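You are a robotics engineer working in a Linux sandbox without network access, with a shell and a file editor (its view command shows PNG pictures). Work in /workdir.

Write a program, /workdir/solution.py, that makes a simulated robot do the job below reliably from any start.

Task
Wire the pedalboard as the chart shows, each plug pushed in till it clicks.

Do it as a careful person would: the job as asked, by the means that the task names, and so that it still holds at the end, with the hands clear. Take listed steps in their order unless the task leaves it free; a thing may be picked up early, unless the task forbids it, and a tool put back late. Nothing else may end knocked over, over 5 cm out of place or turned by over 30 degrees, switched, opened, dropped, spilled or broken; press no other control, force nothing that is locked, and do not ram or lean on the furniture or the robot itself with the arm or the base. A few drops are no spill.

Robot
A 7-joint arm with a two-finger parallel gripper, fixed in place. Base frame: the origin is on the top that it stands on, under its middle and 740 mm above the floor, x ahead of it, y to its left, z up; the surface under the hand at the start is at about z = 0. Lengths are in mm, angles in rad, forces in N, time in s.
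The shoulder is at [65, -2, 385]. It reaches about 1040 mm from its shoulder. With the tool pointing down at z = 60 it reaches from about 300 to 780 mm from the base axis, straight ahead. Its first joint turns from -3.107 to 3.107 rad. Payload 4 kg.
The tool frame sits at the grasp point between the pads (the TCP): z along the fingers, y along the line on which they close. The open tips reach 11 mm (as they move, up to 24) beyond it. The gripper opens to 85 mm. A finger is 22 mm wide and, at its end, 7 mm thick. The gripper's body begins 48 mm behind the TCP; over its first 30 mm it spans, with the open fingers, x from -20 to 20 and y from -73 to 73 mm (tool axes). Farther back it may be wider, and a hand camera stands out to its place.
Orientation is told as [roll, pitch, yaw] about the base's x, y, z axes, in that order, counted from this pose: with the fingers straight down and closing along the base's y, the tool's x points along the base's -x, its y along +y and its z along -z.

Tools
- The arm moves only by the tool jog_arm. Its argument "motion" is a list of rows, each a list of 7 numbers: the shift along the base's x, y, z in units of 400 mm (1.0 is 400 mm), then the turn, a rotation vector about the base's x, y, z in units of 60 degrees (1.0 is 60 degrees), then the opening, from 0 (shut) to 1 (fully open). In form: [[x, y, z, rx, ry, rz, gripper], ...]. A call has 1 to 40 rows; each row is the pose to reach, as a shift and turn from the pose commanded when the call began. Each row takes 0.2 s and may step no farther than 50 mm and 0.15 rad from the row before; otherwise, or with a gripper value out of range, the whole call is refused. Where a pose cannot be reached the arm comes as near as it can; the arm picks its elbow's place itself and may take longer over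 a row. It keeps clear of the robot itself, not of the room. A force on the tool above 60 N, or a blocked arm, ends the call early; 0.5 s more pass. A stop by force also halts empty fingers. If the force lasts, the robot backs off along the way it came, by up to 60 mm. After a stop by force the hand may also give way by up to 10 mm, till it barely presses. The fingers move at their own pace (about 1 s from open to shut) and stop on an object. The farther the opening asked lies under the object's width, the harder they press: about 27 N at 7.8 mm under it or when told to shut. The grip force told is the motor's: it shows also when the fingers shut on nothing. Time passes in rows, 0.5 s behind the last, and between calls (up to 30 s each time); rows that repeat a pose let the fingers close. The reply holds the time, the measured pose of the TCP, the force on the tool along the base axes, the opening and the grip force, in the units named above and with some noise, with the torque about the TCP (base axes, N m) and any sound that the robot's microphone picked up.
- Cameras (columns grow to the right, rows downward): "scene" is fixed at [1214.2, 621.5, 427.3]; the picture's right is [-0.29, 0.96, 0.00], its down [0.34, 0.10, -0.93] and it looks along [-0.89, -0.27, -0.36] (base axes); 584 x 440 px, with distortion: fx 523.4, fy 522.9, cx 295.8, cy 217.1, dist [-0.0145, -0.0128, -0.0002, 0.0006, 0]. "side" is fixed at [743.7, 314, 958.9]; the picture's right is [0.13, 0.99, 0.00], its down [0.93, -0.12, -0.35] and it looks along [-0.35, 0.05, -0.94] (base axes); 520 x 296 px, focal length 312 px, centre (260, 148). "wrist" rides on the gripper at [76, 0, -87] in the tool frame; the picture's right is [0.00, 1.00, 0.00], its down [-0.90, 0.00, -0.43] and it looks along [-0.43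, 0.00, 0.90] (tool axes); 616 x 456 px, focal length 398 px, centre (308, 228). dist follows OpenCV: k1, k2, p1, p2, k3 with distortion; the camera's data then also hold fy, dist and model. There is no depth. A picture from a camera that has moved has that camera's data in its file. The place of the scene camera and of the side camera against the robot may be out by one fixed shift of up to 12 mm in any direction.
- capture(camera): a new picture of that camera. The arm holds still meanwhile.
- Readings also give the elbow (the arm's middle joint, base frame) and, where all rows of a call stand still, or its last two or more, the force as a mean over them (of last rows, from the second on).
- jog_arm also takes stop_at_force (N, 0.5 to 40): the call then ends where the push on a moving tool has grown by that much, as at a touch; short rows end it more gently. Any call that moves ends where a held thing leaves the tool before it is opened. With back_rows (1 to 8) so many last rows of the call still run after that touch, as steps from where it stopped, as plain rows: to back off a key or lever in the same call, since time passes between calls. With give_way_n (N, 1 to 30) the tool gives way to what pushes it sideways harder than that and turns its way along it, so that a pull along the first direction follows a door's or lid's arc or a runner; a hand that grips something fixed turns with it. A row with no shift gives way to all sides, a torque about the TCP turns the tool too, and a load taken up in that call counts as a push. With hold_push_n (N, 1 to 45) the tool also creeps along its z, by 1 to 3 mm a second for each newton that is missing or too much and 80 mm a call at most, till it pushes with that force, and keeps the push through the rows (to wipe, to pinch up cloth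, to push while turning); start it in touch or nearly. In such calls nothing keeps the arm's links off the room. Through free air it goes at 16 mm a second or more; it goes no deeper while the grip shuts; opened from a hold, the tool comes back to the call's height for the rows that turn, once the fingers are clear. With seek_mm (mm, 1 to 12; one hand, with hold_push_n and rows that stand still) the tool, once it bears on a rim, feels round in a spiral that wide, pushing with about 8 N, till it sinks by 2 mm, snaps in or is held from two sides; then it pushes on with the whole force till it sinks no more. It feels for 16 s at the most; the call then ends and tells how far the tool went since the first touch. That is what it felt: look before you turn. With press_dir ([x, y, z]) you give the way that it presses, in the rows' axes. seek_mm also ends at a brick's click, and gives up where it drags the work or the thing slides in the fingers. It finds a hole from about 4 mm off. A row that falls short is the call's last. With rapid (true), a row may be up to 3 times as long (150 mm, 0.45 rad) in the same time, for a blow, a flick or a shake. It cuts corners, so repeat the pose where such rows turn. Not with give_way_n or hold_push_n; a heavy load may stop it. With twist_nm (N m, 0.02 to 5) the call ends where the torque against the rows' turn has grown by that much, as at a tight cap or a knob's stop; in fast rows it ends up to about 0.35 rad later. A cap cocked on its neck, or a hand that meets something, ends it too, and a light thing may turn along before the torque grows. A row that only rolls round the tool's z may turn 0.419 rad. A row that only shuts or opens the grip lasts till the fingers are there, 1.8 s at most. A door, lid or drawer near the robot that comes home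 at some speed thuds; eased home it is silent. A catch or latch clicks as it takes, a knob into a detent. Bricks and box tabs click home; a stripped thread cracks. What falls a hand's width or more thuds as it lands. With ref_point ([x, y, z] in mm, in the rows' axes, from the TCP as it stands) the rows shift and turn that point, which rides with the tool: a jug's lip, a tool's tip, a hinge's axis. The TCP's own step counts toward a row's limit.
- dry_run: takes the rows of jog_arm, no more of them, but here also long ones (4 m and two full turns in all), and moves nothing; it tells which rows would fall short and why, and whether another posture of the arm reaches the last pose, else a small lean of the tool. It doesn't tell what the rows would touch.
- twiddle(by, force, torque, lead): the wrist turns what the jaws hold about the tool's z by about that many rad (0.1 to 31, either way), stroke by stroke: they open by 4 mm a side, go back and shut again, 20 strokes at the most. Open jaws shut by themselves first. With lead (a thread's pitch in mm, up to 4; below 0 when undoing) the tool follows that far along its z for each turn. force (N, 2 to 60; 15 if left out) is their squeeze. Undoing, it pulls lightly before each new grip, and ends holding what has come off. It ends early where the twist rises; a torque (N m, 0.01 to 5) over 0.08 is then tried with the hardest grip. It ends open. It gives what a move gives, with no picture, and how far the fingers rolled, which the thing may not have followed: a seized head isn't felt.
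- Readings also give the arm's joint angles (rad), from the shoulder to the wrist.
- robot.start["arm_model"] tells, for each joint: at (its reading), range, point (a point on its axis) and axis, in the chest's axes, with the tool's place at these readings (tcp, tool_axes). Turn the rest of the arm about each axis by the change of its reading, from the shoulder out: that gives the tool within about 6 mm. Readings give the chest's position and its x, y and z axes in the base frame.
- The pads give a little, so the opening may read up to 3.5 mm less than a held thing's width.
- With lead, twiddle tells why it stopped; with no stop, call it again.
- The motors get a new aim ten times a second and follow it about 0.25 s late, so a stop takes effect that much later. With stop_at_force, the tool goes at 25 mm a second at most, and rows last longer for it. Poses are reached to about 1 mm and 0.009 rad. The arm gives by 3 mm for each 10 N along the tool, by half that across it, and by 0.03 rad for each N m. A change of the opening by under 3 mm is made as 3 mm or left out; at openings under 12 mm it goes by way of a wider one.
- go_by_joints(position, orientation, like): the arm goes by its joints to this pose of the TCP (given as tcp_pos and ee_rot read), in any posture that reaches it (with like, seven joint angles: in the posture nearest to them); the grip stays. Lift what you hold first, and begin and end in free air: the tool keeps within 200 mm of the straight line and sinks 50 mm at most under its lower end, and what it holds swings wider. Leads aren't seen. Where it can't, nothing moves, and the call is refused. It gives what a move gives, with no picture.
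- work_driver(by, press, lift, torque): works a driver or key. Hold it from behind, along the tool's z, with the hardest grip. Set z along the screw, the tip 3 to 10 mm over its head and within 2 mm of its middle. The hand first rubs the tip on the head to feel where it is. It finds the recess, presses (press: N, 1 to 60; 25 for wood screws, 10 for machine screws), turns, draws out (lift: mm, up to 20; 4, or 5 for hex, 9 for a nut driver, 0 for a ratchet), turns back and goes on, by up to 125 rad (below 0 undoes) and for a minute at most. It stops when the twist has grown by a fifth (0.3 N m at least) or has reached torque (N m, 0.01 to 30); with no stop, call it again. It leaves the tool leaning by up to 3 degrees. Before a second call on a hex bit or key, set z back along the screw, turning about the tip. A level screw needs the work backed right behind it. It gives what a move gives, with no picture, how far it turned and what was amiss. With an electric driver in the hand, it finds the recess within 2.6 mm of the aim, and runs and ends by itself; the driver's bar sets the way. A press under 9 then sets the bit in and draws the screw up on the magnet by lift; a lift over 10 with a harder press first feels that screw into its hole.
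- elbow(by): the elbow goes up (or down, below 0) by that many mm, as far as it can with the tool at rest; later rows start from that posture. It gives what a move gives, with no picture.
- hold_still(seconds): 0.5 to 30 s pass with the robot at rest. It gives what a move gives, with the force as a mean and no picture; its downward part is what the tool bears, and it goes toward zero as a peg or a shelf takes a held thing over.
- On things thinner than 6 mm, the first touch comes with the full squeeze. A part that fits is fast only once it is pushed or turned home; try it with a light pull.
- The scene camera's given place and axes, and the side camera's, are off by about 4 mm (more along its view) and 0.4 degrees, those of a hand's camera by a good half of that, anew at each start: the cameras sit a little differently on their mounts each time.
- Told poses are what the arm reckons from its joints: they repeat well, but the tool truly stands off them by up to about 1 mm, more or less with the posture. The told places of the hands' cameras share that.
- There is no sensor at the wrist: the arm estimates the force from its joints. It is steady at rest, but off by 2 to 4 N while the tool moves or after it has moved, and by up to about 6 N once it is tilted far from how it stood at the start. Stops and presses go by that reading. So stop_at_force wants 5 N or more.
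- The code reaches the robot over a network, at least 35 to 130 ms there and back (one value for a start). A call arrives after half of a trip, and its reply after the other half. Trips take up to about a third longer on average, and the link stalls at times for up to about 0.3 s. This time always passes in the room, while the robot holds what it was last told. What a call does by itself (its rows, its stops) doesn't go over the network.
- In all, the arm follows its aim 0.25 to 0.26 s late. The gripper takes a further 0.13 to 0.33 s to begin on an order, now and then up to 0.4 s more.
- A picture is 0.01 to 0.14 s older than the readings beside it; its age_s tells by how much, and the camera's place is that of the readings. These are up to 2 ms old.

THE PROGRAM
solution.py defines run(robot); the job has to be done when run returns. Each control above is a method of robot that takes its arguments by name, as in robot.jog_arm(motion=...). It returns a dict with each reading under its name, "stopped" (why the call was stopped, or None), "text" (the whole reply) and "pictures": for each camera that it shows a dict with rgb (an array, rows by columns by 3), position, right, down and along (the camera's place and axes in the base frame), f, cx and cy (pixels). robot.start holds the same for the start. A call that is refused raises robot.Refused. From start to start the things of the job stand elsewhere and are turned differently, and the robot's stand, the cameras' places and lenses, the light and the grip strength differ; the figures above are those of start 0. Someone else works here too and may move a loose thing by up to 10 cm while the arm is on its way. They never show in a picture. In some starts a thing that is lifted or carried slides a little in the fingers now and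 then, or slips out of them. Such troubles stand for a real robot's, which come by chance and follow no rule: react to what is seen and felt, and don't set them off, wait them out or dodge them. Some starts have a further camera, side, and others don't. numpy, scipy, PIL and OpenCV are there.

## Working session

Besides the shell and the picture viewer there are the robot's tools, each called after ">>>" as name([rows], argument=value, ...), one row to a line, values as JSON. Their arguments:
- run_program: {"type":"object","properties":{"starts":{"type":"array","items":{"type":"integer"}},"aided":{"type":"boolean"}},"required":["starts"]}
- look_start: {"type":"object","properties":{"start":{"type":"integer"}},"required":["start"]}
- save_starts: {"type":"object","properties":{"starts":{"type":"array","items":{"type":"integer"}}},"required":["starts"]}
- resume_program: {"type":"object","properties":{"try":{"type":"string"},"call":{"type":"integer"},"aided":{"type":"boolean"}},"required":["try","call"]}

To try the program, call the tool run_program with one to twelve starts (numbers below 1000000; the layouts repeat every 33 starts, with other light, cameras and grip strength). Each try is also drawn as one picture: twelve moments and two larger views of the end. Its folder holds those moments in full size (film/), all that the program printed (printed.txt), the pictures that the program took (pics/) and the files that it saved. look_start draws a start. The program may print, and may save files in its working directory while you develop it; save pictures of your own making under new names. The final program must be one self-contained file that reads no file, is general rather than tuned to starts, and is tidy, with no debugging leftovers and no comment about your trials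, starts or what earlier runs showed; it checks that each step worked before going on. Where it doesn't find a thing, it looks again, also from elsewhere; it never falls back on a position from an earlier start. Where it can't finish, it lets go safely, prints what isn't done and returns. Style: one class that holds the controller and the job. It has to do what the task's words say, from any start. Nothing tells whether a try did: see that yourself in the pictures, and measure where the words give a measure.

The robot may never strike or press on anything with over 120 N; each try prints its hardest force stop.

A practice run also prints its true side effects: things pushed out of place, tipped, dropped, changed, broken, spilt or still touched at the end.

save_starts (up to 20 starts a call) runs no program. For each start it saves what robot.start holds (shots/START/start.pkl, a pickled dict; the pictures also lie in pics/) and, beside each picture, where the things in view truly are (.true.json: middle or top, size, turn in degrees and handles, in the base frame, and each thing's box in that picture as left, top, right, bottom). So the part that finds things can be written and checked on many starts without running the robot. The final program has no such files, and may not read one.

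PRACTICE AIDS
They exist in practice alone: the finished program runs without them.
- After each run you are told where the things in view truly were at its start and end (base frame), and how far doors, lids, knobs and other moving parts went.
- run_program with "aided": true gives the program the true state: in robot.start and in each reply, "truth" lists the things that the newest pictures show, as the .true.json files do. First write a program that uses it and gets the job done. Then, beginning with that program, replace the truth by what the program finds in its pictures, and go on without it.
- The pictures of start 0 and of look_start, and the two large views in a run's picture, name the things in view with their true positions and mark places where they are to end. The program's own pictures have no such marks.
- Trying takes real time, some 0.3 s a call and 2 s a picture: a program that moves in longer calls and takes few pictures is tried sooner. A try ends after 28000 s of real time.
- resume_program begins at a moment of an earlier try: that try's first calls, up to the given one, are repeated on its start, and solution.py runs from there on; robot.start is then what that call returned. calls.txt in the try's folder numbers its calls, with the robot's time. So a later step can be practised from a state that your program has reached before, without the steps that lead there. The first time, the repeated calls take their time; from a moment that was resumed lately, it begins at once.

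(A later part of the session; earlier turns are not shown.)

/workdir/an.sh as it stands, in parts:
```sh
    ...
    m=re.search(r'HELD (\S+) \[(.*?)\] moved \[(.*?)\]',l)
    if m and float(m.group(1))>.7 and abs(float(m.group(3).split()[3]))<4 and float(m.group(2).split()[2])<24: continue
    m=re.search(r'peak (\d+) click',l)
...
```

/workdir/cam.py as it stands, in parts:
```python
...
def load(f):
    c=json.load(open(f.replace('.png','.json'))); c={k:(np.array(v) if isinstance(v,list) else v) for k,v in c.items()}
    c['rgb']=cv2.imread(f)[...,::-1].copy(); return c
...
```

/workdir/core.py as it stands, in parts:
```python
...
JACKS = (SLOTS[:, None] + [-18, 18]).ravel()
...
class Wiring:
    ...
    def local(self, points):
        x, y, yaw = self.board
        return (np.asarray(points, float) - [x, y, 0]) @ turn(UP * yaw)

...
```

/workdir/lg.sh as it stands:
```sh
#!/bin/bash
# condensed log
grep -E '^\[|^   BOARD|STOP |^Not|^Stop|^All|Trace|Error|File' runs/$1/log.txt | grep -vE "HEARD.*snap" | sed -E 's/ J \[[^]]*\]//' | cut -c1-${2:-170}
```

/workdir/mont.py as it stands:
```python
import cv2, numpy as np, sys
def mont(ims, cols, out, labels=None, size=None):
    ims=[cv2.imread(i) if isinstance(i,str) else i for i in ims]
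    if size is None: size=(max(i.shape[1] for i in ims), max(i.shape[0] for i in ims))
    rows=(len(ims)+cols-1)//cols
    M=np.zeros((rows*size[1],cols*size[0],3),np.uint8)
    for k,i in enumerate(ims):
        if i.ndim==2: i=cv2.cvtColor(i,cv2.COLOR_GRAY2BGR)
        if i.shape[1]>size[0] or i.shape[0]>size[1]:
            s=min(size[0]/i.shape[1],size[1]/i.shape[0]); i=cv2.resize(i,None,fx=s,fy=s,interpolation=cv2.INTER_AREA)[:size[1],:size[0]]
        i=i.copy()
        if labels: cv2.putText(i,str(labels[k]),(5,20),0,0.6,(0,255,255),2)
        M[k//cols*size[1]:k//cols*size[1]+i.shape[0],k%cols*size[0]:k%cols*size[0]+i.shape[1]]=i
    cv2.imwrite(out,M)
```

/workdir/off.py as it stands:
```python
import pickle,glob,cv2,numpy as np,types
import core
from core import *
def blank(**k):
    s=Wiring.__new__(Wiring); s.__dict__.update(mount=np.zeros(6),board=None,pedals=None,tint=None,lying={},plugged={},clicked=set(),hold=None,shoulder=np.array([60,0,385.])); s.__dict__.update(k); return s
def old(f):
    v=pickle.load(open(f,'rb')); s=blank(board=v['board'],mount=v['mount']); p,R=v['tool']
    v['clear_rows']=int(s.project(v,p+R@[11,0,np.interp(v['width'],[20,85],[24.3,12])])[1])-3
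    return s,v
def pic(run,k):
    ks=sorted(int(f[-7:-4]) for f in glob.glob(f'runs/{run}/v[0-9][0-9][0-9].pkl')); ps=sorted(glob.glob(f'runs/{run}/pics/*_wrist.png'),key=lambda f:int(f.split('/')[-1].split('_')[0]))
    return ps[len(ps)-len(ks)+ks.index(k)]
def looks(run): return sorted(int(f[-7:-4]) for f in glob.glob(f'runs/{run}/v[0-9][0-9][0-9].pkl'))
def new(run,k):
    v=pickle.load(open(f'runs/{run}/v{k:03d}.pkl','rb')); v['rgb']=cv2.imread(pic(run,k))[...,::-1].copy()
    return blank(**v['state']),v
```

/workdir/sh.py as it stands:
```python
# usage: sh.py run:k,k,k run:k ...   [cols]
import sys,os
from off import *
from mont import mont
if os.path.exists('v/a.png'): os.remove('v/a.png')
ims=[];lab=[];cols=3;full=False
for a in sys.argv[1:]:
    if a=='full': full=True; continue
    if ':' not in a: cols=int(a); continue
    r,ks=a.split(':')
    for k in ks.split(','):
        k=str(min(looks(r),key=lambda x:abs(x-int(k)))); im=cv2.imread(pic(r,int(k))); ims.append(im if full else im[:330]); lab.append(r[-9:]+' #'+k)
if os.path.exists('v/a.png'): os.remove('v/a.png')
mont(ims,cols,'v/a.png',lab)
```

>>> run_program(starts=[116,10447,20778,31109,41440,51770,62102,72433,82739,93065,103389,113745], aided=true)

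```text
start 116: the program ran to its end; ended at 450 s after 240 calls; force stops 0; side effects: none; picture: runs/020_start116/film.png
truly, at the start (base frame, mm): red patch lead middle [439.0, 146.0, 6.0]; red patch plug middle [311.0, 184.0, 8.0], turned -101.0 degrees; red patch plug middle [332.0, 233.0, 7.0], turned -131.0 degrees; yellow patch lead middle [559.0, 220.0, 3.0]; yellow patch plug middle [436.0, 265.0, 7.0], turned 57.0 degrees; yellow patch plug middle [455.0, 310.0, 7.0], turned 56.0 degrees; blue patch lead middle [611.0, 310.0, 4.0]; blue patch plug middle [479.0, 350.0, 7.0], turned 63.0 degrees; blue patch plug middle [500.0, 387.0, 7.0], turned 65.0 degrees; white patch lead middle [655.0, 333.0, 4.0]; white patch plug middle [545.0, 413.0, 7.0], turned 47.0 degrees; white patch plug middle [581.0, 448.0, 7.0], turned 42.0 degrees; green patch lead middle [716.0, 466.0, 3.0]; green patch plug middle [596.0, 535.0, 7.0], turned 50.0 degrees; green patch plug middle [627.0, 572.0, 7.0], turned 50.0 degrees; belt transmitter middle [341.0, -296.0, 76.0], turned 135.0 degrees
truly, at the end (base frame, mm): red patch lead middle [474.0, 365.0, 42.0]; red patch plug middle [312.0, 326.0, 44.0], turned -134.0 degrees; red patch plug middle [505.0, 530.0, 44.0], turned -134.0 degrees; yellow patch lead middle [418.0, 251.0, 23.0]; yellow patch plug middle [280.0, 292.0, 44.0], turned 47.0 degrees; yellow patch plug middle [369.0, 385.0, 44.0], turned 46.0 degrees; blue patch lead middle [471.0, 309.0, 24.0]; blue patch plug middle [338.0, 351.0, 44.0], turned 47.0 degrees; blue patch plug middle [425.0, 444.0, 44.0], turned 47.0 degrees; white patch lead middle [521.0, 359.0, 25.0]; white patch plug middle [393.0, 411.0, 44.0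], turned 47.0 degrees; white patch plug middle [481.0, 504.0, 44.0], turned 46.0 degrees; green patch lead middle [587.0, 425.0, 24.0]; green patch plug middle [449.0, 471.0, 44.0], turned 47.0 degrees; green patch plug middle [537.0, 564.0, 44.0], turned 47.0 degrees; pedalboard middle [348.0, 485.0, 43.0], turned 47.0 degrees
10 clicked

start 10447: the program ran to its end; ended at 468 s after 263 calls; force stops 0; side effects: none; picture: runs/020_start10447/film.png
truly, at the start (base frame, mm): red patch lead middle [360.0, 128.0, 3.0]; red patch plug middle [236.0, 194.0, 7.0], turned 52.0 degrees; red patch plug middle [266.0, 231.0, 7.0], turned 52.0 degrees; yellow patch lead middle [423.0, 237.0, 3.0]; yellow patch plug middle [305.0, 301.0, 7.0], turned 51.0 degrees; yellow patch plug middle [335.0, 339.0, 7.0], turned 51.0 degrees; blue patch lead middle [507.0, 292.0, 3.0]; blue patch plug middle [389.0, 361.0, 7.0], turned 50.0 degrees; blue patch plug middle [420.0, 398.0, 7.0], turned 50.0 degrees; white patch lead middle [570.0, 368.0, 3.0]; white patch plug middle [461.0, 451.0, 7.0], turned 43.0 degrees; white patch plug middle [496.0, 484.0, 7.0], turned 43.0 degrees; green patch lead middle [648.0, 420.0, 3.0]; green patch plug middle [533.0, 496.0, 7.0], turned 47.0 degrees; green patch plug middle [566.0, 531.0, 7.0], turned 47.0 degrees; pedalboard middle [255.0, 456.0, 43.0], turned 46.0 degrees
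truly, at the end (base frame, mm): red patch lead middle [391.0, 319.0, 32.0]; red patch plug middle [211.0, 299.0, 44.0], turned 45.0 degrees; red patch plug middle [411.0, 497.0, 44.0], turned 44.0 degrees; yellow patch lead middle [316.0, 222.0, 22.0]; yellow patch plug middle [179.0, 266.0, 44.0], turned 45.0 degrees; yellow patch plug middle [269.0, 357.0, 44.0], turned 45.0 degrees; blue patch lead middle [374.0, 278.0, 23.0]; blue patch plug middle [237.0, 324.0, 44.0], turned 45.0 degrees; blue patch plug middle [327.0, 415.0, 44.0], turned 45.0 degrees; white patch lead middle [431.0, 334.0, 23.0]; white patch plug middle [295.0, 382.0, 44.0], turned 45.0 degrees; white patch plug middle [386.0, 472.0, 44.0], turned 45.0 degrees; green patch lead middle [490.0, 391.0, 23.0]; green patch plug middle [353.0, 440.0, 44.0], turned 45.0 degrees; green patch plug middle [444.0, 530.0, 44.0], turned 45.0 degrees; pedalboard middle [252.0, 458.0, 43.0], turned 45.0 degrees
10 clicked

start 20778: the program ran to its end; ended at 475 s after 249 calls; force stops 0; side effects: none; picture: runs/020_start20778/film.png
truly, at the start (base frame, mm): red patch lead middle [276.0, 133.0, 3.0]; red patch plug middle [190.0, 244.0, 7.0], turned 28.0 degrees; red patch plug middle [233.0, 266.0, 7.0], turned 28.0 degrees; yellow patch lead middle [439.0, 278.0, 5.0]; yellow patch plug middle [307.0, 306.0, 7.0], turned 69.0 degrees; yellow patch plug middle [325.0, 349.0, 7.0], turned 67.0 degrees; blue patch lead middle [470.0, 321.0, 3.0]; blue patch plug middle [361.0, 401.0, 7.0], turned 45.0 degrees; blue patch plug middle [384.0, 427.0, 7.0], turned 48.0 degrees; white patch lead middle [532.0, 411.0, 3.0]; white patch plug middle [419.0, 488.0, 7.0],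 turned 46.0 degrees; white patch plug middle [452.0, 523.0, 7.0], turned 46.0 degrees; green patch lead middle [657.0, 442.0, 3.0]; green patch plug middle [534.0, 505.0, 7.0], turned 53.0 degrees; green patch plug middle [563.0, 543.0, 7.0], turned 53.0 degrees; pedalboard middle [228.0, 487.0, 43.0], turned 46.0 degrees
truly, at the end (base frame, mm): red patch lead middle [369.0, 351.0, 32.0]; red patch plug middle [190.0, 328.0, 44.0], turned 46.0 degrees; red patch plug middle [386.0, 529.0, 44.0], turned 45.0 degrees; yellow patch lead middle [294.0, 253.0, 22.0]; yellow patch plug middle [157.0, 296.0, 44.0], turned 46.0 degrees; yellow patch plug middle [246.0, 387.0, 44.0], turned 46.0 degrees; blue patch lead middle [352.0, 310.0, 23.0]; blue patch plug middle [214.0, 354.0, 44.0], turned 46.0 degrees; blue patch plug middle [304.0, 446.0, 44.0], turned 46.0 degrees; white patch lead middle [409.0, 367.0, 23.0]; white patch plug middle [271.0, 413.0, 44.0], turned 46.0 degrees; white patch plug middle [361.0, 504.0, 44.0], turned 46.0 degrees; green patch lead middle [467.0, 425.0, 23.0]; green patch plug middle [328.0, 472.0, 44.0], turned 46.0 degrees; green patch plug middle [418.0, 563.0, 44.0], turned 46.0 degrees; pedalboard middle [228.0, 487.0, 43.0], turned 46.0 degrees
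10 clicked

start 31109: the program ran to its end; ended at 423 s after 226 calls; force stops 0; side effects: none; picture: runs/020_start31109/film.png
truly, at the start (base frame, mm): red patch lead middle [393.0, 110.0, 3.0]; red patch plug middle [276.0, 187.0, 7.0], turned 47.0 degrees; red patch plug middle [308.0, 222.0, 7.0], turned 47.0 degrees; yellow patch lead middle [526.0, 227.0, 3.0]; yellow patch plug middle [396.0, 260.0, 7.0], turned 66.0 degrees; yellow patch plug middle [415.0, 303.0, 7.0], turned 61.0 degrees; blue patch lead middle [602.0, 281.0, 6.0]; blue patch plug middle [485.0, 338.0, 7.0], turned -111.0 degrees; blue patch plug middle [517.0, 384.0, 9.0], turned -146.0 degrees; white patch lead middle [680.0, 362.0, 3.0]; white patch plug middle [550.0, 405.0, 7.0], turned 62.0 degrees; white patch plug middle [573.0, 447.0, 7.0], turned 62.0 degrees; green patch lead middle [740.0, 464.0, 3.0]; green patch plug middle [623.0, 536.0, 7.0], turned 49.0 degrees; green patch plug middle [655.0, 572.0, 7.0], turned 49.0 degrees; pedalboard middle [379.0, 493.0, 43.0], turned 44.0 degrees
truly, at the end (base frame, mm): red patch lead middle [514.0, 352.0, 31.0]; red patch plug middle [335.0, 336.0, 44.0], turned 44.0 degrees; red patch plug middle [539.0, 530.0, 44.0], turned 43.0 degrees; yellow patch lead middle [436.0, 254.0, 22.0]; yellow patch plug middle [302.0, 304.0, 44.0], turned 44.0 degrees; yellow patch plug middle [395.0, 392.0, 44.0], turned 43.0 degrees; blue patch lead middle [492.0, 315.0, 40.0]; blue patch plug middle [361.0, 361.0, 44.0], turned -136.0 degrees; blue patch plug middle [454.0, 448.0, 44.0], turned -139.0 degrees; white patch lead middle [555.0, 365.0, 23.0]; white patch plug middle [420.0, 417.0, 44.0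], turned 44.0 degrees; white patch plug middle [513.0, 505.0, 44.0], turned 43.0 degrees; green patch lead middle [615.0, 421.0, 23.0]; green patch plug middle [479.0, 474.0, 44.0], turned 44.0 degrees; green patch plug middle [572.0, 562.0, 44.0], turned 43.0 degrees; pedalboard middle [379.0, 493.0, 43.0], turned 44.0 degrees
10 clicked

start 41440: the program ran to its end; ended at 498 s after 283 calls; force stops 0; side effects: none; picture: runs/020_start41440/film.png
truly, at the start (base frame, mm): red patch lead middle [292.0, 164.0, 3.0]; red patch plug middle [198.0, 268.0, 7.0], turned 32.0 degrees; red patch plug middle [239.0, 293.0, 7.0], turned 32.0 degrees; yellow patch lead middle [339.0, 272.0, 3.0]; yellow patch plug middle [246.0, 369.0, 7.0], turned 34.0 degrees; yellow patch plug middle [286.0, 396.0, 7.0], turned 34.0 degrees; blue patch lead middle [440.0, 389.0, 3.0]; blue patch plug middle [316.0, 446.0, 7.0], turned 55.0 degrees; blue patch plug middle [343.0, 486.0, 7.0], turned 55.0 degrees; white patch lead middle [521.0, 435.0, 5.0]; white patch plug middle [406.0, 509.0, 7.0], turned 48.0 degrees; white patch plug middle [435.0, 541.0, 7.0], turned 47.0 degrees; green patch lead middle [562.0, 471.0, 3.0]; green patch plug middle [476.0, 578.0, 7.0], turned 29.0 degrees; green patch plug middle [518.0, 602.0, 7.0], turned 29.0 degrees
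truly, at the end (base frame, mm): red patch lead middle [328.0, 381.0, 32.0]; red patch plug middle [148.0, 361.0, 44.0], turned 45.0 degrees; red patch plug middle [348.0, 560.0, 44.0], turned 44.0 degrees; yellow patch lead middle [251.0, 283.0, 22.0]; yellow patch plug middle [115.0, 329.0, 44.0], turned 45.0 degrees; yellow patch plug middle [207.0, 418.0, 44.0], turned 45.0 degrees; blue patch lead middle [310.0, 340.0, 23.0]; blue patch plug middle [173.0, 387.0, 44.0], turned 45.0 degrees; blue patch plug middle [264.0, 477.0, 44.0], turned 45.0 degrees; white patch lead middle [368.0, 397.0, 23.0]; white patch plug middle [231.0, 445.0, 44.0], turned 45.0 degrees; white patch plug middle [322.0, 535.0, 44.0], turned 45.0 degrees; green patch lead middle [427.0, 454.0, 23.0]; green patch plug middle [289.0, 503.0, 44.0], turned 45.0 degrees; green patch plug middle [380.0, 593.0, 44.0], turned 45.0 degrees; pedalboard middle [189.0, 520.0, 43.0], turned 45.0 degrees
10 clicked

start 51770: the program ran to its end; ended at 478 s after 268 calls; force stops 0; side effects: none; picture: runs/020_start51770/film.png
truly, at the start (base frame, mm): red patch lead middle [316.0, 156.0, 3.0]; red patch plug middle [222.0, 259.0, 7.0], turned 33.0 degrees; red patch plug middle [262.0, 285.0, 7.0], turned 33.0 degrees; yellow patch lead middle [402.0, 209.0, 3.0]; yellow patch plug middle [309.0, 306.0, 7.0], turned 33.0 degrees; yellow patch plug middle [349.0, 332.0, 7.0], turned 33.0 degrees; blue patch lead middle [459.0, 304.0, 3.0]; blue patch plug middle [354.0, 390.0, 7.0], turned 41.0 degrees; blue patch plug middle [390.0, 422.0, 7.0], turned 41.0 degrees; white patch lead middle [562.0, 347.0, 3.0]; white patch plug middle [447.0, 422.0, 7.0],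 turned 47.0 degrees; white patch plug middle [480.0, 457.0, 7.0], turned 47.0 degrees; green patch lead middle [641.0, 492.0, 3.0]; green patch plug middle [508.0, 528.0, 7.0], turned 65.0 degrees; green patch plug middle [528.0, 572.0, 7.0], turned 65.0 degrees; pedalboard middle [256.0, 525.0, 43.0], turned 47.0 degrees
truly, at the end (base frame, mm): red patch lead middle [395.0, 392.0, 33.0]; red patch plug middle [217.0, 367.0, 44.0], turned 47.0 degrees; red patch plug middle [411.0, 571.0, 44.0], turned 46.0 degrees; yellow patch lead middle [323.0, 292.0, 22.0]; yellow patch plug middle [185.0, 333.0, 44.0], turned 47.0 degrees; yellow patch plug middle [273.0, 426.0, 44.0], turned 46.0 degrees; blue patch lead middle [380.0, 350.0, 23.0]; blue patch plug middle [241.0, 393.0, 44.0], turned 47.0 degrees; blue patch plug middle [330.0, 485.0, 44.0], turned 46.0 degrees; white patch lead middle [435.0, 408.0, 23.0]; white patch plug middle [298.0, 453.0, 44.0], turned 47.0 degrees; white patch plug middle [386.0, 545.0, 44.0], turned 46.0 degrees; green patch lead middle [493.0, 467.0, 23.0]; green patch plug middle [355.0, 512.0, 44.0], turned 47.0 degrees; green patch plug middle [443.0, 604.0, 44.0], turned 46.0 degrees; pedalboard middle [254.0, 527.0, 43.0], turned 46.0 degrees
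10 clicked

start 62102: the program ran to its end; ended at 471 s after 264 calls; force stops 0; side effects: none; picture: runs/020_start62102/film.png
truly, at the start (base frame, mm): red patch lead middle [284.0, 157.0, 3.0]; red patch plug middle [199.0, 268.0, 7.0], turned 28.0 degrees; red patch plug middle [241.0, 290.0, 7.0], turned 28.0 degrees; yellow patch lead middle [367.0, 283.0, 3.0]; yellow patch plug middle [250.0, 351.0, 7.0], turned 49.0 degrees; yellow patch plug middle [282.0, 388.0, 7.0], turned 49.0 degrees; blue patch lead middle [439.0, 368.0, 3.0]; blue patch plug middle [314.0, 424.0, 7.0], turned 56.0 degrees; blue patch plug middle [341.0, 463.0, 7.0], turned 56.0 degrees; white patch lead middle [512.0, 400.0, 3.0]; white patch plug middle [396.0, 474.0, 7.0], turned 48.0 degrees; white patch plug middle [429.0, 509.0, 7.0], turned 48.0 degrees; green patch lead middle [544.0, 487.0, 3.0]; green patch plug middle [472.0, 604.0, 7.0], turned 21.0 degrees; green patch plug middle [517.0, 622.0, 7.0], turned 21.0 degrees; pedalboard middle [233.0, 556.0, 43.0], turned 46.0 degrees
truly, at the end (base frame, mm): red patch lead middle [372.0, 421.0, 33.0]; red patch plug middle [193.0, 398.0, 44.0], turned 46.0 degrees; red patch plug middle [390.0, 599.0, 44.0], turned 45.0 degrees; yellow patch lead middle [298.0, 322.0, 23.0]; yellow patch plug middle [162.0, 365.0, 44.0], turned 46.0 degrees; yellow patch plug middle [250.0, 457.0, 44.0], turned 46.0 degrees; blue patch lead middle [355.0, 378.0, 23.0]; blue patch plug middle [218.0, 424.0, 44.0], turned 46.0 degrees; blue patch plug middle [308.0, 515.0, 44.0], turned 46.0 degrees; white patch lead middle [413.0, 436.0, 23.0]; white patch plug middle [276.0, 482.0, 44.0], turned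 46.0 degrees; white patch plug middle [365.0, 574.0, 44.0], turned 46.0 degrees; green patch lead middle [471.0, 495.0, 23.0]; green patch plug middle [333.0, 541.0, 44.0], turned 46.0 degrees; green patch plug middle [422.0, 633.0, 44.0], turned 45.0 degrees; pedalboard middle [232.0, 557.0, 43.0], turned 46.0 degrees
10 clicked

start 72433: the program ran to its end; ended at 478 s after 268 calls; force stops 0; side effects: none; picture: runs/020_start72433/film.png
truly, at the start (base frame, mm): red patch lead middle [299.0, -3.0, 3.0]; red patch plug middle [253.0, 129.0, 7.0], turned 9.0 degrees; red patch plug middle [300.0, 137.0, 7.0], turned 9.0 degrees; yellow patch lead middle [387.0, -14.0, 6.0]; yellow patch plug middle [364.0, 113.0, 8.0], turned -163.0 degrees; yellow patch plug middle [424.0, 112.0, 7.0], turned 160.0 degrees; blue patch lead middle [502.0, -1.0, 6.0]; blue patch plug middle [478.0, 135.0, 7.0], turned 1.0 degrees; blue patch plug middle [521.0, 131.0, 7.0], turned 0.0 degrees; white patch lead middle [563.0, -23.0, 4.0]; white patch plug middle [563.0, 113.0, 7.0], turned -8.0 degrees; white patch plug middle [611.0, 106.0, 7.0], turned -11.0 degrees; green patch lead middle [650.0, -29.0, 3.0]; green patch plug middle [674.0, 107.0, 7.0], turned -20.0 degrees; green patch plug middle [719.0, 91.0, 7.0], turned -20.0 degrees; pedalboard middle [480.0, 291.0, 43.0], turned -1.0 degrees
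truly, at the end (base frame, mm): red patch lead middle [484.0, 97.0, 27.0]; red patch plug middle [338.0, 210.0, 44.0], turned 0.0 degrees; red patch plug middle [619.0, 204.0, 44.0], turned -2.0 degrees; yellow patch lead middle [356.0, 93.0, 29.0]; yellow patch plug middle [292.0, 212.0, 44.0], turned 179.0 degrees; yellow patch plug middle [419.0, 209.0, 44.0], turned 179.0 degrees; blue patch lead middle [433.0, 77.0, 32.0]; blue patch plug middle [374.0, 210.0, 44.0], turned -1.0 degrees; blue patch plug middle [501.0, 206.0, 44.0], turned -1.0 degrees; white patch lead middle [502.0, 79.0, 25.0]; white patch plug middle [456.0, 209.0, 44.0], turned -1.0 degrees; white patch plug middle [583.0, 206.0, 44.0], turned -1.0 degrees; green patch lead middle [593.0, 75.0, 22.0]; green patch plug middle [537.0, 207.0, 44.0], turned -1.0 degrees; green patch plug middle [665.0, 204.0, 44.0], turned -1.0 degrees; pedalboard middle [480.0, 291.0, 43.0], turned -1.0 degrees
10 clicked

start 82739: the program ran to its end; ended at 519 s after 275 calls; force stops 0; side effects: none; picture: runs/020_start82739/film.png
truly, at the start (base frame, mm): red patch lead middle [539.0, -92.0, 7.0]; red patch plug middle [430.0, -4.0, 7.0], turned 44.0 degrees; red patch plug middle [465.0, 26.0, 7.0], turned 36.0 degrees; yellow patch lead middle [563.0, -54.0, 11.0]; yellow patch plug middle [558.0, 75.0, 7.0], turned -173.0 degrees; yellow patch plug middle [610.0, 70.0, 7.0], turned 157.0 degrees; blue patch lead middle [673.0, -75.0, 3.0]; blue patch plug middle [641.0, 58.0, 7.0], turned 3.0 degrees; blue patch plug middle [689.0, 61.0, 7.0], turned 3.0 degrees; white patch lead middle [759.0, -69.0, 3.0]; white patch plug middle [745.0, 67.0, 7.0], turned -4.0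 degrees; white patch plug middle [793.0, 63.0, 7.0], turned -4.0 degrees; green patch lead middle [902.0, -64.0, 3.0]; green patch plug middle [862.0, 68.0, 7.0], turned 7.0 degrees; green patch plug middle [910.0, 74.0, 7.0], turned 7.0 degrees; pedalboard middle [634.0, 234.0, 43.0], turned 2.0 degrees
truly, at the end (base frame, mm): red patch lead middle [641.0, 40.0, 30.0]; red patch plug middle [497.0, 145.0, 44.0], turned 3.0 degrees; red patch plug middle [778.0, 157.0, 44.0], turned 1.0 degrees; yellow patch lead middle [532.0, 38.0, 41.0]; yellow patch plug middle [450.0, 144.0, 44.0], turned -177.0 degrees; yellow patch plug middle [578.0, 149.0, 44.0], turned 3.0 degrees; blue patch lead middle [596.0, 20.0, 28.0]; blue patch plug middle [532.0, 147.0, 44.0], turned 2.0 degrees; blue patch plug middle [660.0, 152.0, 44.0], turned 2.0 degrees; white patch lead middle [682.0, 22.0, 23.0]; white patch plug middle [614.0, 149.0, 44.0], turned 2.0 degrees; white patch plug middle [742.0, 156.0, 44.0], turned 2.0 degrees; green patch lead middle [764.0, 25.0, 23.0]; green patch plug middle [696.0, 154.0, 44.0], turned 3.0 degrees; green patch plug middle [824.0, 159.0, 44.0], turned 2.0 degrees; pedalboard middle [634.0, 234.0, 43.0], turned 2.0 degrees
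10 clicked

start 93065: the program ran to its end; ended at 453 s after 245 calls; force stops 0; side effects: none; picture: runs/020_start93065/film.png
truly, at the start (base frame, mm): red patch lead middle [237.0, 179.0, 3.0]; red patch plug middle [176.0, 305.0, 7.0], turned 16.0 degrees; red patch plug middle [222.0, 318.0, 7.0], turned 16.0 degrees; yellow patch lead middle [399.0, 280.0, 3.0]; yellow patch plug middle [288.0, 357.0, 7.0], turned 45.0 degrees; yellow patch plug middle [322.0, 391.0, 7.0], turned 45.0 degrees; blue patch lead middle [471.0, 387.0, 3.0]; blue patch plug middle [346.0, 439.0, 7.0], turned 58.0 degrees; blue patch plug middle [370.0, 479.0, 7.0], turned 53.0 degrees; white patch lead middle [538.0, 414.0, 7.0]; white patch plug middle [456.0, 523.0, 7.0], turned -141.0 degrees; white patch plug middle [504.0, 539.0, 9.0], turned -171.0 degrees; green patch lead middle [612.0, 536.0, 3.0]; green patch plug middle [510.0, 629.0, 7.0], turned 38.0 degrees; green patch plug middle [548.0, 658.0, 7.0], turned 38.0 degrees
truly, at the end (base frame, mm): red patch lead middle [390.0, 439.0, 31.0]; red patch plug middle [210.0, 413.0, 44.0], turned 47.0 degrees; red patch plug middle [404.0, 617.0, 44.0], turned 45.0 degrees; yellow patch lead middle [314.0, 339.0, 22.0]; yellow patch plug middle [177.0, 381.0, 44.0], turned 46.0 degrees; yellow patch plug middle [265.0, 473.0, 44.0], turned 46.0 degrees; blue patch lead middle [371.0, 395.0, 22.0]; blue patch plug middle [234.0, 440.0, 44.0], turned 46.0 degrees; blue patch plug middle [323.0, 531.0, 44.0], turned 46.0 degrees; white patch lead middle [417.0, 456.0, 38.0]; white patch plug middle [291.0, 499.0, 44.0], turned -134.0 degrees; white patch plug middle [380.0, 591.0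, 44.0], turned -146.0 degrees; green patch lead middle [485.0, 512.0, 23.0]; green patch plug middle [347.0, 558.0, 44.0], turned 46.0 degrees; green patch plug middle [436.0, 650.0, 44.0], turned 46.0 degrees; pedalboard middle [247.0, 573.0, 43.0], turned 46.0 degrees
10 clicked

start 103389: the program ran to its end; ended at 397 s after 224 calls; force stops 0; side effects: none; picture: runs/020_start103389/film.png
truly, at the start (base frame, mm): red patch lead middle [316.0, 180.0, 3.0]; red patch plug middle [226.0, 287.0, 7.0], turned 30.0 degrees; red patch plug middle [267.0, 311.0, 7.0], turned 30.0 degrees; yellow patch lead middle [412.0, 267.0, 3.0]; yellow patch plug middle [313.0, 359.0, 7.0], turned 37.0 degrees; yellow patch plug middle [352.0, 387.0, 7.0], turned 37.0 degrees; blue patch lead middle [490.0, 317.0, 3.0]; blue patch plug middle [402.0, 421.0, 7.0], turned 30.0 degrees; blue patch plug middle [443.0, 445.0, 7.0], turned 30.0 degrees; white patch lead middle [567.0, 416.0, 3.0]; white patch plug middle [455.0, 495.0, 7.0], turned 44.0 degrees; white patch plug middle [489.0, 529.0, 7.0], turned 44.0 degrees; green patch lead middle [700.0, 541.0, 2.0]; green patch plug middle [563.0, 553.0, 7.0], turned 75.0 degrees; green patch plug middle [575.0, 599.0, 7.0], turned 75.0 degrees
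truly, at the end (base frame, mm): red patch lead middle [449.0, 430.0, 32.0]; red patch plug middle [269.0, 406.0, 44.0], turned 46.0 degrees; red patch plug middle [465.0, 609.0, 44.0], turned 45.0 degrees; yellow patch lead middle [375.0, 331.0, 22.0]; yellow patch plug middle [238.0, 373.0, 44.0], turned 46.0 degrees; yellow patch plug middle [327.0, 465.0, 44.0], turned 46.0 degrees; blue patch lead middle [432.0, 387.0, 23.0]; blue patch plug middle [294.0, 432.0, 44.0], turned 46.0 degrees; blue patch plug middle [384.0, 523.0, 44.0], turned 46.0 degrees; white patch lead middle [489.0, 445.0, 23.0]; white patch plug middle [352.0, 491.0, 44.0], turned 46.0 degrees; white patch plug middle [441.0, 582.0, 44.0], turned 46.0 degrees; green patch lead middle [546.0, 503.0, 23.0]; green patch plug middle [409.0, 550.0, 44.0], turned 46.0 degrees; green patch plug middle [498.0, 641.0, 44.0], turned 46.0 degrees; pedalboard middle [308.0, 565.0, 43.0], turned 46.0 degrees
10 clicked

start 113745: the program ran to its end; ended at 413 s after 225 calls; force stops 0; side effects: none; picture: runs/020_start113745/film.png
truly, at the start (base frame, mm): red patch lead middle [217.0, -98.0, 3.0]; red patch plug middle [246.0, 39.0, 7.0], turned -22.0 degrees; red patch plug middle [291.0, 21.0, 7.0], turned -22.0 degrees; yellow patch lead middle [375.0, -134.0, 3.0]; yellow patch plug middle [352.0, -1.0, 7.0], turned 0.0 degrees; yellow patch plug middle [400.0, -1.0, 7.0], turned 0.0 degrees; blue patch lead middle [483.0, -114.0, 3.0]; blue patch plug middle [484.0, 22.0, 7.0], turned -10.0 degrees; blue patch plug middle [531.0, 13.0, 7.0], turned -10.0 degrees; white patch lead middle [637.0, -139.0, 3.0]; white patch plug middle [585.0, -12.0, 7.0],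 turned 12.0 degrees; white patch plug middle [632.0, -2.0, 7.0], turned 12.0 degrees; green patch lead middle [714.0, -103.0, 3.0]; green patch plug middle [704.0, 34.0, 7.0], turned -6.0 degrees; green patch plug middle [752.0, 30.0, 7.0], turned -6.0 degrees; wiring chart middle [500.0, 387.0, 133.0], turned 0.0 degrees
truly, at the end (base frame, mm): red patch lead middle [492.0, -4.0, 32.0]; red patch plug middle [356.0, 115.0, 44.0], turned -2.0 degrees; red patch plug middle [637.0, 100.0, 44.0], turned -4.0 degrees; yellow patch lead middle [367.0, -14.0, 23.0]; yellow patch plug middle [310.0, 117.0, 44.0], turned -3.0 degrees; yellow patch plug middle [437.0, 111.0, 44.0], turned -3.0 degrees; blue patch lead middle [448.0, -19.0, 23.0]; blue patch plug middle [392.0, 114.0, 44.0], turned -3.0 degrees; blue patch plug middle [519.0, 107.0, 44.0], turned -3.0 degrees; white patch lead middle [529.0, -25.0, 23.0]; white patch plug middle [473.0, 108.0, 44.0], turned -3.0 degrees; white patch plug middle [601.0, 101.0, 44.0], turned -3.0 degrees; green patch lead middle [611.0, -30.0, 23.0]; green patch plug middle [555.0, 105.0, 44.0], turned -3.0 degrees; green patch plug middle [683.0, 98.0, 44.0], turned -3.0 degrees; pedalboard middle [501.0, 191.0, 43.0], turned -3.0 degrees
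10 clicked
```

```bash
cd /workdir && sed -i 's/float(m.group(1))>.7 and/float(m.group(1))>.5 and/' an.sh && ./an.sh '020_*' 22 | grep -v "LAY \[-2" | cut -c1-150
cat > chk.py <<'E'
# seating check from the truth recorded with the last (inspection) looks
from off import *
import sys,os
for d in sorted(sum([glob.glob('runs/'+a) for a in sys.argv[1:]],[])):
    P={}
    for k in looks(d[5:])[-3:]:
        v=pickle.load(open(f'{d}/v{k:03d}.pkl','rb')); s=blank(**v['state'])
        B=[t for t in v['truth'] or [] if t['name']=='pedalboard']
        for t in v['truth'] or []:
            if 'plug' in t['name']:
                p=s.local(t['centre']); j=int(abs(JACKS-p[0]).argmin()); P[j]=(t['name'][0],p[1],p[2],p[0]-JACKS[j])
    n=np.array([p[1] for p in P.values()])
    print(d[5:],''.join(P[j][0] if j in P else '-' for j in range(12)),'n %.1f..%.1f'%(n.min(),n.max()),'z',{int(p[2]) for p in P.values()})
E
python chk.py '018_*' '020_*'
```

```text
== 020_start103389
r2 [378] HELD 0.69 [ 0.1 0.6 16.4 18.9] moved [ 3. 0.6 -1.6 8.6] tiperr [ 2. -0.6 -0.3]
r2 [397] END all real 1358
== 020_start10447
 [9] CHART None
y4 BOARD [2, 3, 4, 5, 6, 7, 8, 9, 10, 11] [-0.27 3.14 -0.88]
r2 [431] LOCATE red [-184. -164. 7. 166.] err [-1.3 0.3 -3. ] -5
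r2 [452] HELD 0.77 [-2.6 1.6 18.7 17.6] moved [ 0.2 1.6 -1.3 7.3] tiperr [ 0.7 3. -0.5]
r2 [468] END all real 1548
== 020_start113745
r2 [396] HELD 0.76 [-3.4 0.2 17.7 17.7] moved [-0.6 0.2 -2.5 7.6] tiperr [ 2.4 1.2 -0.5]
r2 [413] END all real 1367
== 020_start116
r2 [450] END all real 1484
== 020_start20778
 [10] CHART None
r2 [438] LOCATE red [-184. -153. 7. 165.] err [-1.7 -0.6 -2.7] -5
r2 [459] HELD 0.70 [ 2.5 0.9 16.8 18.1] moved [ 1.3 0.9 -2.2 8. ] tiperr [ 1.8 0.5 -0.2]
r2 [475] END all real 1543
== 020_start31109
r2 [405] HELD 0.74 [ 0.5 0. 16.9 17.3] moved [-0.2 0. -2.2 6.8] tiperr [1.9 0.4 0.3]
r2 [423] END all real 1412
== 020_start41440
 [37] CARRY FAILED
 [50] UNREACHABLE [-220. -111. 27.]
 [50] UNREACHABLE [-221. -109. 26.]
 [50] UNREACHABLE [-220. -111. 27.]
 [50] UNREACHABLE [-218. -109. 27.]
 [50] UNREACHABLE [-217. -112. 28.]
 [50] UNREACHABLE [-221. -109. 26.]
 [50] UNREACHABLE [-217. -112. 28.]
 [50] UNREACHABLE [-217. -109. 28.]
 [50] UNREACHABLE [-220. -111. 27.]
 [50] UNREACHABLE [-221. -109. 26.]
 [50] UNREACHABLE [-220. -117. 28.]
 [50] PLAN (-3, 0, 0) cost 6.0 open 23 lean 34 roll 1 LOOSE
 [65] CARRY FAILED
r2 [481] HELD 0.75 [ 1.9 -0.7 16.4 18.6] moved [ 1. -0.7 -2.2 8.3] tiperr [ 3.6 -0.7 0.2]
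r2 [498] END all real 1580
== 020_start51770
r2 [458] HELD 0.72 [ 0.7 0.5 18. 17.8] moved [-0.3 0.5 -1.4 7.6] tiperr [ 1.6 1.8 -0.1]
r2 [478] END all real 1532
== 020_start62102
r2 [454] HELD 0.74 [ 0.1 -0.1 18.5 16.8] moved [-1.7 -0.1 -0.9 6.7] tiperr [ 1.6 2. -0.9]
r2 [471] END all real 1493
== 020_start72433
y1 jog#63 6 stop=7 at [-185.8 -53.4 62.9] F [-0.9 -0.9 -0.2] w 14.4 STOP r5
y4 [141] HELD 0.62 [-3.8 0.6 19.1 14.5] moved [-0.6 0.6 -0.5 4.4] tiperr [-2.3 1.5 -0.5]
y4 jog#87 6 stop=7 at [-58.8 -56.4 61.3] F [ 0.3 1.7 -0.6] w 14.1 STOP r5
r2 [478] END all real 1647
== 020_start82739
y4 jog#65 6 stop=7 at [-58.2 -44.7 62.8] F [-1.4 1.7 -4.5] w 14.1 STOP r6
g10 [325] PLAN (-30, 0, 0) cost 5.3 open 18 lean 9 roll -20 LOOSE
g10 [337] LAY [ 150. -105.]
g10 jog#186 16 stop=11 at [ 229.6 -116.8 40.3] F [ 0.1 -0.9 -1.9] w 0.0 STOP stopped in row 3: the held thing left the tool; the commanded pose is
g10 [339] CARRY FAILED
g10 [348] PLAN (-3, 0, 0) cost 5.4 open 23 lean 24 roll -8 LOOSE
g10 [361] LAY [ 150. -105.]
r2 [518] END all real 1738
== 020_start93065
w8 [206] LOCATE white [ 135. -130. 7. 21.] err [-0.9 0.2 0. ] -12
g10 [304] HELD 0.80 [-9.3 0.4 24.9 9.8] moved [-2.3 0.4 1. -0.6] tiperr [-0.2 1.1 -0.3]
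g10 [304] LAY None
r2 [415] LOCATE red [-184. -153. 8. 164.] err [-0.6 -1.2 -2.5] -5
r2 [436] HELD 0.76 [ 1.8 0.1 17.7 17.5] moved [ 0.2 0.1 -1.4 7.6] tiperr [ 3.5 2.3 -0.6]
r2 [453] END all real 1513
018_start1 -yrbywbgwrg- n -12.8..-11.2 z {44}
018_start11 -yrbywbgwrg- n -12.5..-10.7 z {43}
018_start12 -yrbywbgwrg- n -12.7..-10.7 z {44}
018_start13 -yrbywbgwrg- n -11.8..-10.5 z {44}
018_start15 -yrbywbgwrg- n -13.5..-11.6 z {44}
018_start16 -yrbywbgwrg- n -12.1..-11.3 z {44}
018_start2 -yrbywbgwrg- n -13.6..-11.5 z {43}
018_start30 -yrbywbgwrg- n -11.9..-10.4 z {44}
018_start4 -yrbywbgwrg- n -12.9..-10.6 z {43}
018_start5 -yrbywbgwrg- n -12.7..-12.0 z {43}
018_start7 -yrbywbgwrg- n -13.1..-10.9 z {44}
018_start9 -yrbywbgwrg- n -13.0..-11.8 z {44}
020_start103389 -yrbywbgwrg- n -13.3..-11.4 z {44}
020_start10447 -yrbywbgwrg- n -14.0..-12.6 z {43}
020_start113745 -yrbywbgwrg- n -13.4..-10.9 z {44}
020_start116 -yrbywbgwrg- n -13.0..-11.2 z {44}
020_start20778 -yrbywbgwrg- n -12.9..-11.1 z {44}
020_start31109 -yrbywbgwrg- n -13.3..-11.8 z {44}
020_start41440 -yrbywbgwrg- n -12.9..-10.7 z {44}
020_start51770 -yrbywbgwrg- n -13.0..-11.9 z {44}
020_start62102 -yrbywbgwrg- n -13.1..-11.5 z {44}
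020_start72433 -yrbywbgwrg- n -13.8..-11.5 z {44}
020_start82739 -yrbywbgwrg- n -11.8..-9.2 z {44}
020_start93065 -yrbywbgwrg- n -13.1..-11.3 z {44}
```

```bash
cd /workdir && sed -n '/LOOK#1[4-9] /,/STEP yellow 0 1/p' runs/020_start41440/log.txt | grep -v UNREACH | cut -c1-215 | sed -E 's/ F \[[^]]*\]//; s/ y\(.*//' | tail -42
```

```text
    jog#34 4  at [-221.2 -101.5  128.8] err [-0.3 -0.5  0.8] 0.3 w 85.3 J [1.2, 0.5, -0.0, 2.5, 0.1, 0.2, -2.1] 
   LOOK#35 locate 
[50] LOCATE red [-221. -105.    7.   86.] err [ 0.5 -0.6  0. ] -1
[50] PLAN (-3, 0, 0) cost 6.0 open 23 lean 34 roll 1 LOOSE
    jog#48 5  at [-224.6 -185.7  122.4] err [-0.4 -0.4  0.4] 0.3 w 23.2 J [-0.4, 1.0, -0.8, 2.4, 0.3, 0.3, -1.5] 
    jog#49 3  at [-224.3 -167.5   94.9] err [-0.8 -0.4  0.1] 0.3 w 23.2 J [-0.2, 1.0, -0.7, 2.4, 0.4, 0.1, -1.5] 
    jog#50 21 stop=8 at [-222.3 -122.1   28.4] err [-0.6 -0.2  0.5] 0.3 w 23.2 J [0.0, 1.2, -0.5, 2.4, 0.3, -0.2, -1.5] 
    jog#51 1  at [-221.9 -121.6   27.4] err [-0.3 -0.5  0.6] 0.3 w 23.2 J [0.0, 1.2, -0.5, 2.4, 0.3, -0.2, -1.5] 
    jog#52 1  at [-222.  -121.7   27.4] err [-0.3 -0.5  0.6] 0.3 w 14.5 J [0.0, 1.2, -0.5, 2.4, 0.3, -0.2, -1.5] 
[62] LAY [-257.  -90.]
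    jog#54 11 stop=11 at [-247.  -110.8   52.2] err [ 7.2 -3.6  8.2] 2.2 w 14.5 J [0.0, 1.2, -0.5, 2.5, 0.3, -0.1, -1.5] 
[65] CARRY FAILED
    jog#55 7 stop=7 at [-247.  -111.    30.1] err [ 0.6 -0.6  0.9] 0.5 w 14.5 J [0.1, 1.2, -0.5, 2.4, 0.3, -0.1, -1.5] 
    jog#56 1  at [-247.  -111.1   30.2] err [ 0.4 -0.5  0.8] 0.7 w 22.0 J [0.1, 1.2, -0.5, 2.4, 0.3, -0.1, -1.5] 
    jog#57 15 stop=9 at [-236.6 -175.3  122.5] err [ 1.1 -1.   0.5] 0.7 w 22.0 J [-0.3, 0.9, -0.8, 2.4, 0.3, 0.4, -1.5] 
    jog#58 5  at [-175.8 -103.8  233.4] err [1.2 0.2 0.4] 0.5 w 85.3 J [0.6, 0.3, -0.6, 2.2, 0.3, 0.7, -2.2] 
   LOOK#59 overview r(-249,-94,7;90) r(-126,-129,7;72)
   board [0, 1, 2, 3, 4, 5, 6, 7] [-0.08  0.08 -0.01] 
    jog#60 4  at [   4.9 -123.6  233. ] err [ 0.6 -0.   0. ] 0.3 w 85.3 J [0.6, 0.6, -0.5, 1.7, 0.4, 0.9, -2.1] 
   LOOK#61 overview r(-248,-94,7;90) r(-126,-129,7;72)
   board [0, 1, 2, 3, 4, 5, 6, 7, 8, 10, 11] [ 0.04 -0.11 -0.01] 
    jog#62 2  at [  -0.  -104.4  313.7] err [-0.  -0.4  0.7] 0.6 w 85.3 J [0.6, 0.5, -0.5, 1.6, 0.3, 1.1, -2.0] 
   LOOK#63 overview r(-248,-94,7;90) r(-126,-129,7;72)
   board [0, 1, 2, 3, 4, 5, 6, 7, 8, 9, 10, 11] [-0.08 -0.05 -0.  ] 
    jog#64 5  at [-125.8 -125.6  128.8] err [-0.3  0.   0.8] 0.5 w 85.3 J [0.8, 0.6, -0.3, 2.2, 0.5, 0.4, -2.3] 
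   LOOK#65 locate 
[83] LOCATE red [-126. -130.    7.   71.] err [ 0.3 -0.9  0. ] -1
[83] PLAN (-3, 0, 0) cost 0.0 open 23 lean 10 roll -0 firm
    jog#67 3  at [-132.6 -152.1  122.5] err [ 0.9 -0.4  0.5] 0.5 w 23.2 J [0.5, 0.6, -0.4, 2.3, 0.4, 0.2, -2.3] 
    jog#68 2  at [-132.2 -147.1   94.6] err [-0.3  0.   0.5] 0.5 w 23.2 J [0.6, 0.7, -0.3, 2.3, 0.4, 0.1, -2.3] 
    jog#69 18 stop=8 at [-128.2 -136.6   27.5] err [-0.2 -0.7  0.4] 0.4 w 23.2 J [0.7, 0.9, -0.1, 2.3, 0.5, -0.1, -2.4] 
    jog#70 1  at [-127.3 -135.7   26.5] err [0.7 0.  0.4] 0.5 w 23.2 J [0.7, 0.9, -0.1, 2.3, 0.5, -0.1, -2.4] 
    jog#71 1  at [-127.4 -135.7   26.4] err [0.5 0.  0.3] 0.4 w 13.9 J [0.7, 0.9, -0.1, 2.3, 0.5, -0.1, -2.4] 
[94] LAY [-212. -120.]
    jog#73 16 stop=11 at [-210.9 -126.3   43.7] err [0.1 0.1 0.4] 0.5 w 13.9 J [0.8, 0.9, -0.1, 2.5, 0.6, -0.2, -2.2] 
    jog#74 5 stop=7 at [-210.9 -126.4   28.5] err [ 0.1 -0.   0.7] 0.5 w 13.9 J [0.8, 0.9, -0.1, 2.4, 0.6, -0.2, -2.2] 
    jog#75 1  at [-210.9 -126.5   28.4] err [ 0.1 -0.2  0.6] 0.5 w 22.0 J [0.8, 0.9, -0.1, 2.4, 0.6, -0.2, -2.2] 
    jog#76 13 stop=9 at [-205.2 -144.4  122.7] err [0.8 0.1 0.7] 0.6 w 22.0 J [0.4, 0.6, -0.5, 2.4, 0.6, 0.2, -2.2] 
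    jog#77 3  at [-132.2 -103.9  233.8] err [-0.2  0.1  0.8] 0.4 w 85.3 J [0.6, 0.4, -0.7, 2.1, 0.4, 0.7, -2.3] 
   LOOK#78 overview r(-248,-100,7;87) r(-212,-119,7;91)
   board [0, 1, 2, 3, 4, 5, 6, 7, 8] [ 0.09  0.39 -0.  ] 
[109] STEP yellow 0 1 real 268
```

```bash
cd /workdir && sed -n '/LOOK#14 /,/LOOK#35 /p' runs/020_start41440/log.txt | cut -c1-260 | sed -E 's/ F \[[^]]*\]//; s/ y\(.*//' | tail -22; grep -n "dry_run" runs/020_start41440/calls.txt | head -4 | cut -c1-330; grep -h "CHART\|LOOK#.* \(survey\|front_view\)" runs/020_start10447/log.txt; python sh.py full 020_start10447:2,4 020_start20778:2
```

```text
   LOOK#18 locate 
[24] LOCATE red [-173. -120.    7.   77.] err [ 0.5 -0.6  0. ] 0
[24] PLAN (-3, 0, 0) cost 0.0 open 23 lean 10 roll -0 firm
    jog#20 3  at [-178.2 -142.6  122.3] err [-0.1 -0.5  0.3] 0.1 w 35.1 J [0.6, 0.6, -0.3, 2.4, -0.1, 0.1, -1.7] 
    jog#21 2  at [-177.1 -137.6   93.9] err [-0.1 -0.2 -0.2] 0.1 w 23.2 J [0.6, 0.7, -0.3, 2.4, -0.1, -0.0, -1.7] 
    jog#22 18 stop=8 at [-174.3 -126.2   27. ] err [ 0.1 -0.3 -0.1] 0.1 w 23.2 J [0.7, 0.9, -0.2, 2.4, -0.1, -0.2, -1.7] 
    jog#23 1  at [-174.6 -126.2   26.2] err [-0.3 -0.5  0.1] 0.0 w 23.2 J [0.7, 0.9, -0.2, 2.4, -0.1, -0.2, -1.7] 
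    jog#24 1  at [-174.6 -126.2   26.2] err [-0.3 -0.5  0.1] 0.0 w 14.5 J [0.7, 0.9, -0.2, 2.4, -0.1, -0.2, -1.7] 
[33] LAY [-257.  -90.]
    jog#26 16 stop=11 at [-222.7 -108.3   50.7] err [ 31.  -11.2   7.9] 6.6 w 14.5 J [0.7, 0.9, -0.3, 2.4, -0.1, -0.1, -1.7] 
[37] CARRY FAILED
    jog#27 7 stop=7 at [-222.5 -108.3   48.6] err [ 1.1 -0.3 19.9] 0.7 w 14.5 J [0.7, 0.9, -0.3, 2.4, -0.1, -0.1, -1.7] 
    jog#28 1  at [-222.5 -108.3   48.6] err [ 0.1 -0.   1. ] 0.6 w 22.0 J [0.7, 0.9, -0.3, 2.4, -0.1, -0.1, -1.7] 
    jog#29 10 stop=9 at [-215.6 -122.9  123.7] err [-0.  -0.5  1.7] 0.6 w 22.0 J [0.6, 0.6, -0.3, 2.4, -0.1, 0.2, -1.7] 
    jog#30 3  at [-177.  -103.7  234. ] err [-0.   0.3  1. ] 0.3 w 85.3 J [1.0, 0.3, -0.1, 2.2, 0.1, 0.7, -2.0] 
   LOOK#31 overview r(-221,-104,7;87) r(-126,-130,7;76)
   board [0, 1, 2, 3, 4, 5, 6, 7] [0.26 0.35 0.04] 
    jog#32 2  at [-91.6 -98.9 232.9] err [-0.3  0.1 -0.1] 0.4 w 85.3 J [1.0, 0.4, -0.1, 2.0, 0.1, 0.8, -1.9] 
   LOOK#33 overview r(-221,-104,7;87) r(-126,-130,7;76)
   board [0, 1, 2, 3, 4, 5, 6, 7, 8, 9] [ 0.1  -0.17  0.  ] 
    jog#34 4  at [-221.2 -101.5  128.8] err [-0.3 -0.5  0.8] 0.3 w 85.3 J [1.2, 0.5, -0.0, 2.5, 0.1, 0.2, -2.1] 
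   LOOK#35 locate 
19:19 25.0 s dry_run
25:25 33.5 s dry_run
36:36 51.6 s dry_run
37:37 51.6 s dry_run
   LOOK#4 front_view 
[9] CHART None
   LOOK#6 survey 
[10] CHART [(3, 5), (1, 3), (4, 1), (2, 4), (0, 2)]
   LOOK#8 survey 
   LOOK#10 survey 
   LOOK#12 survey 
   LOOK#14 survey 
```

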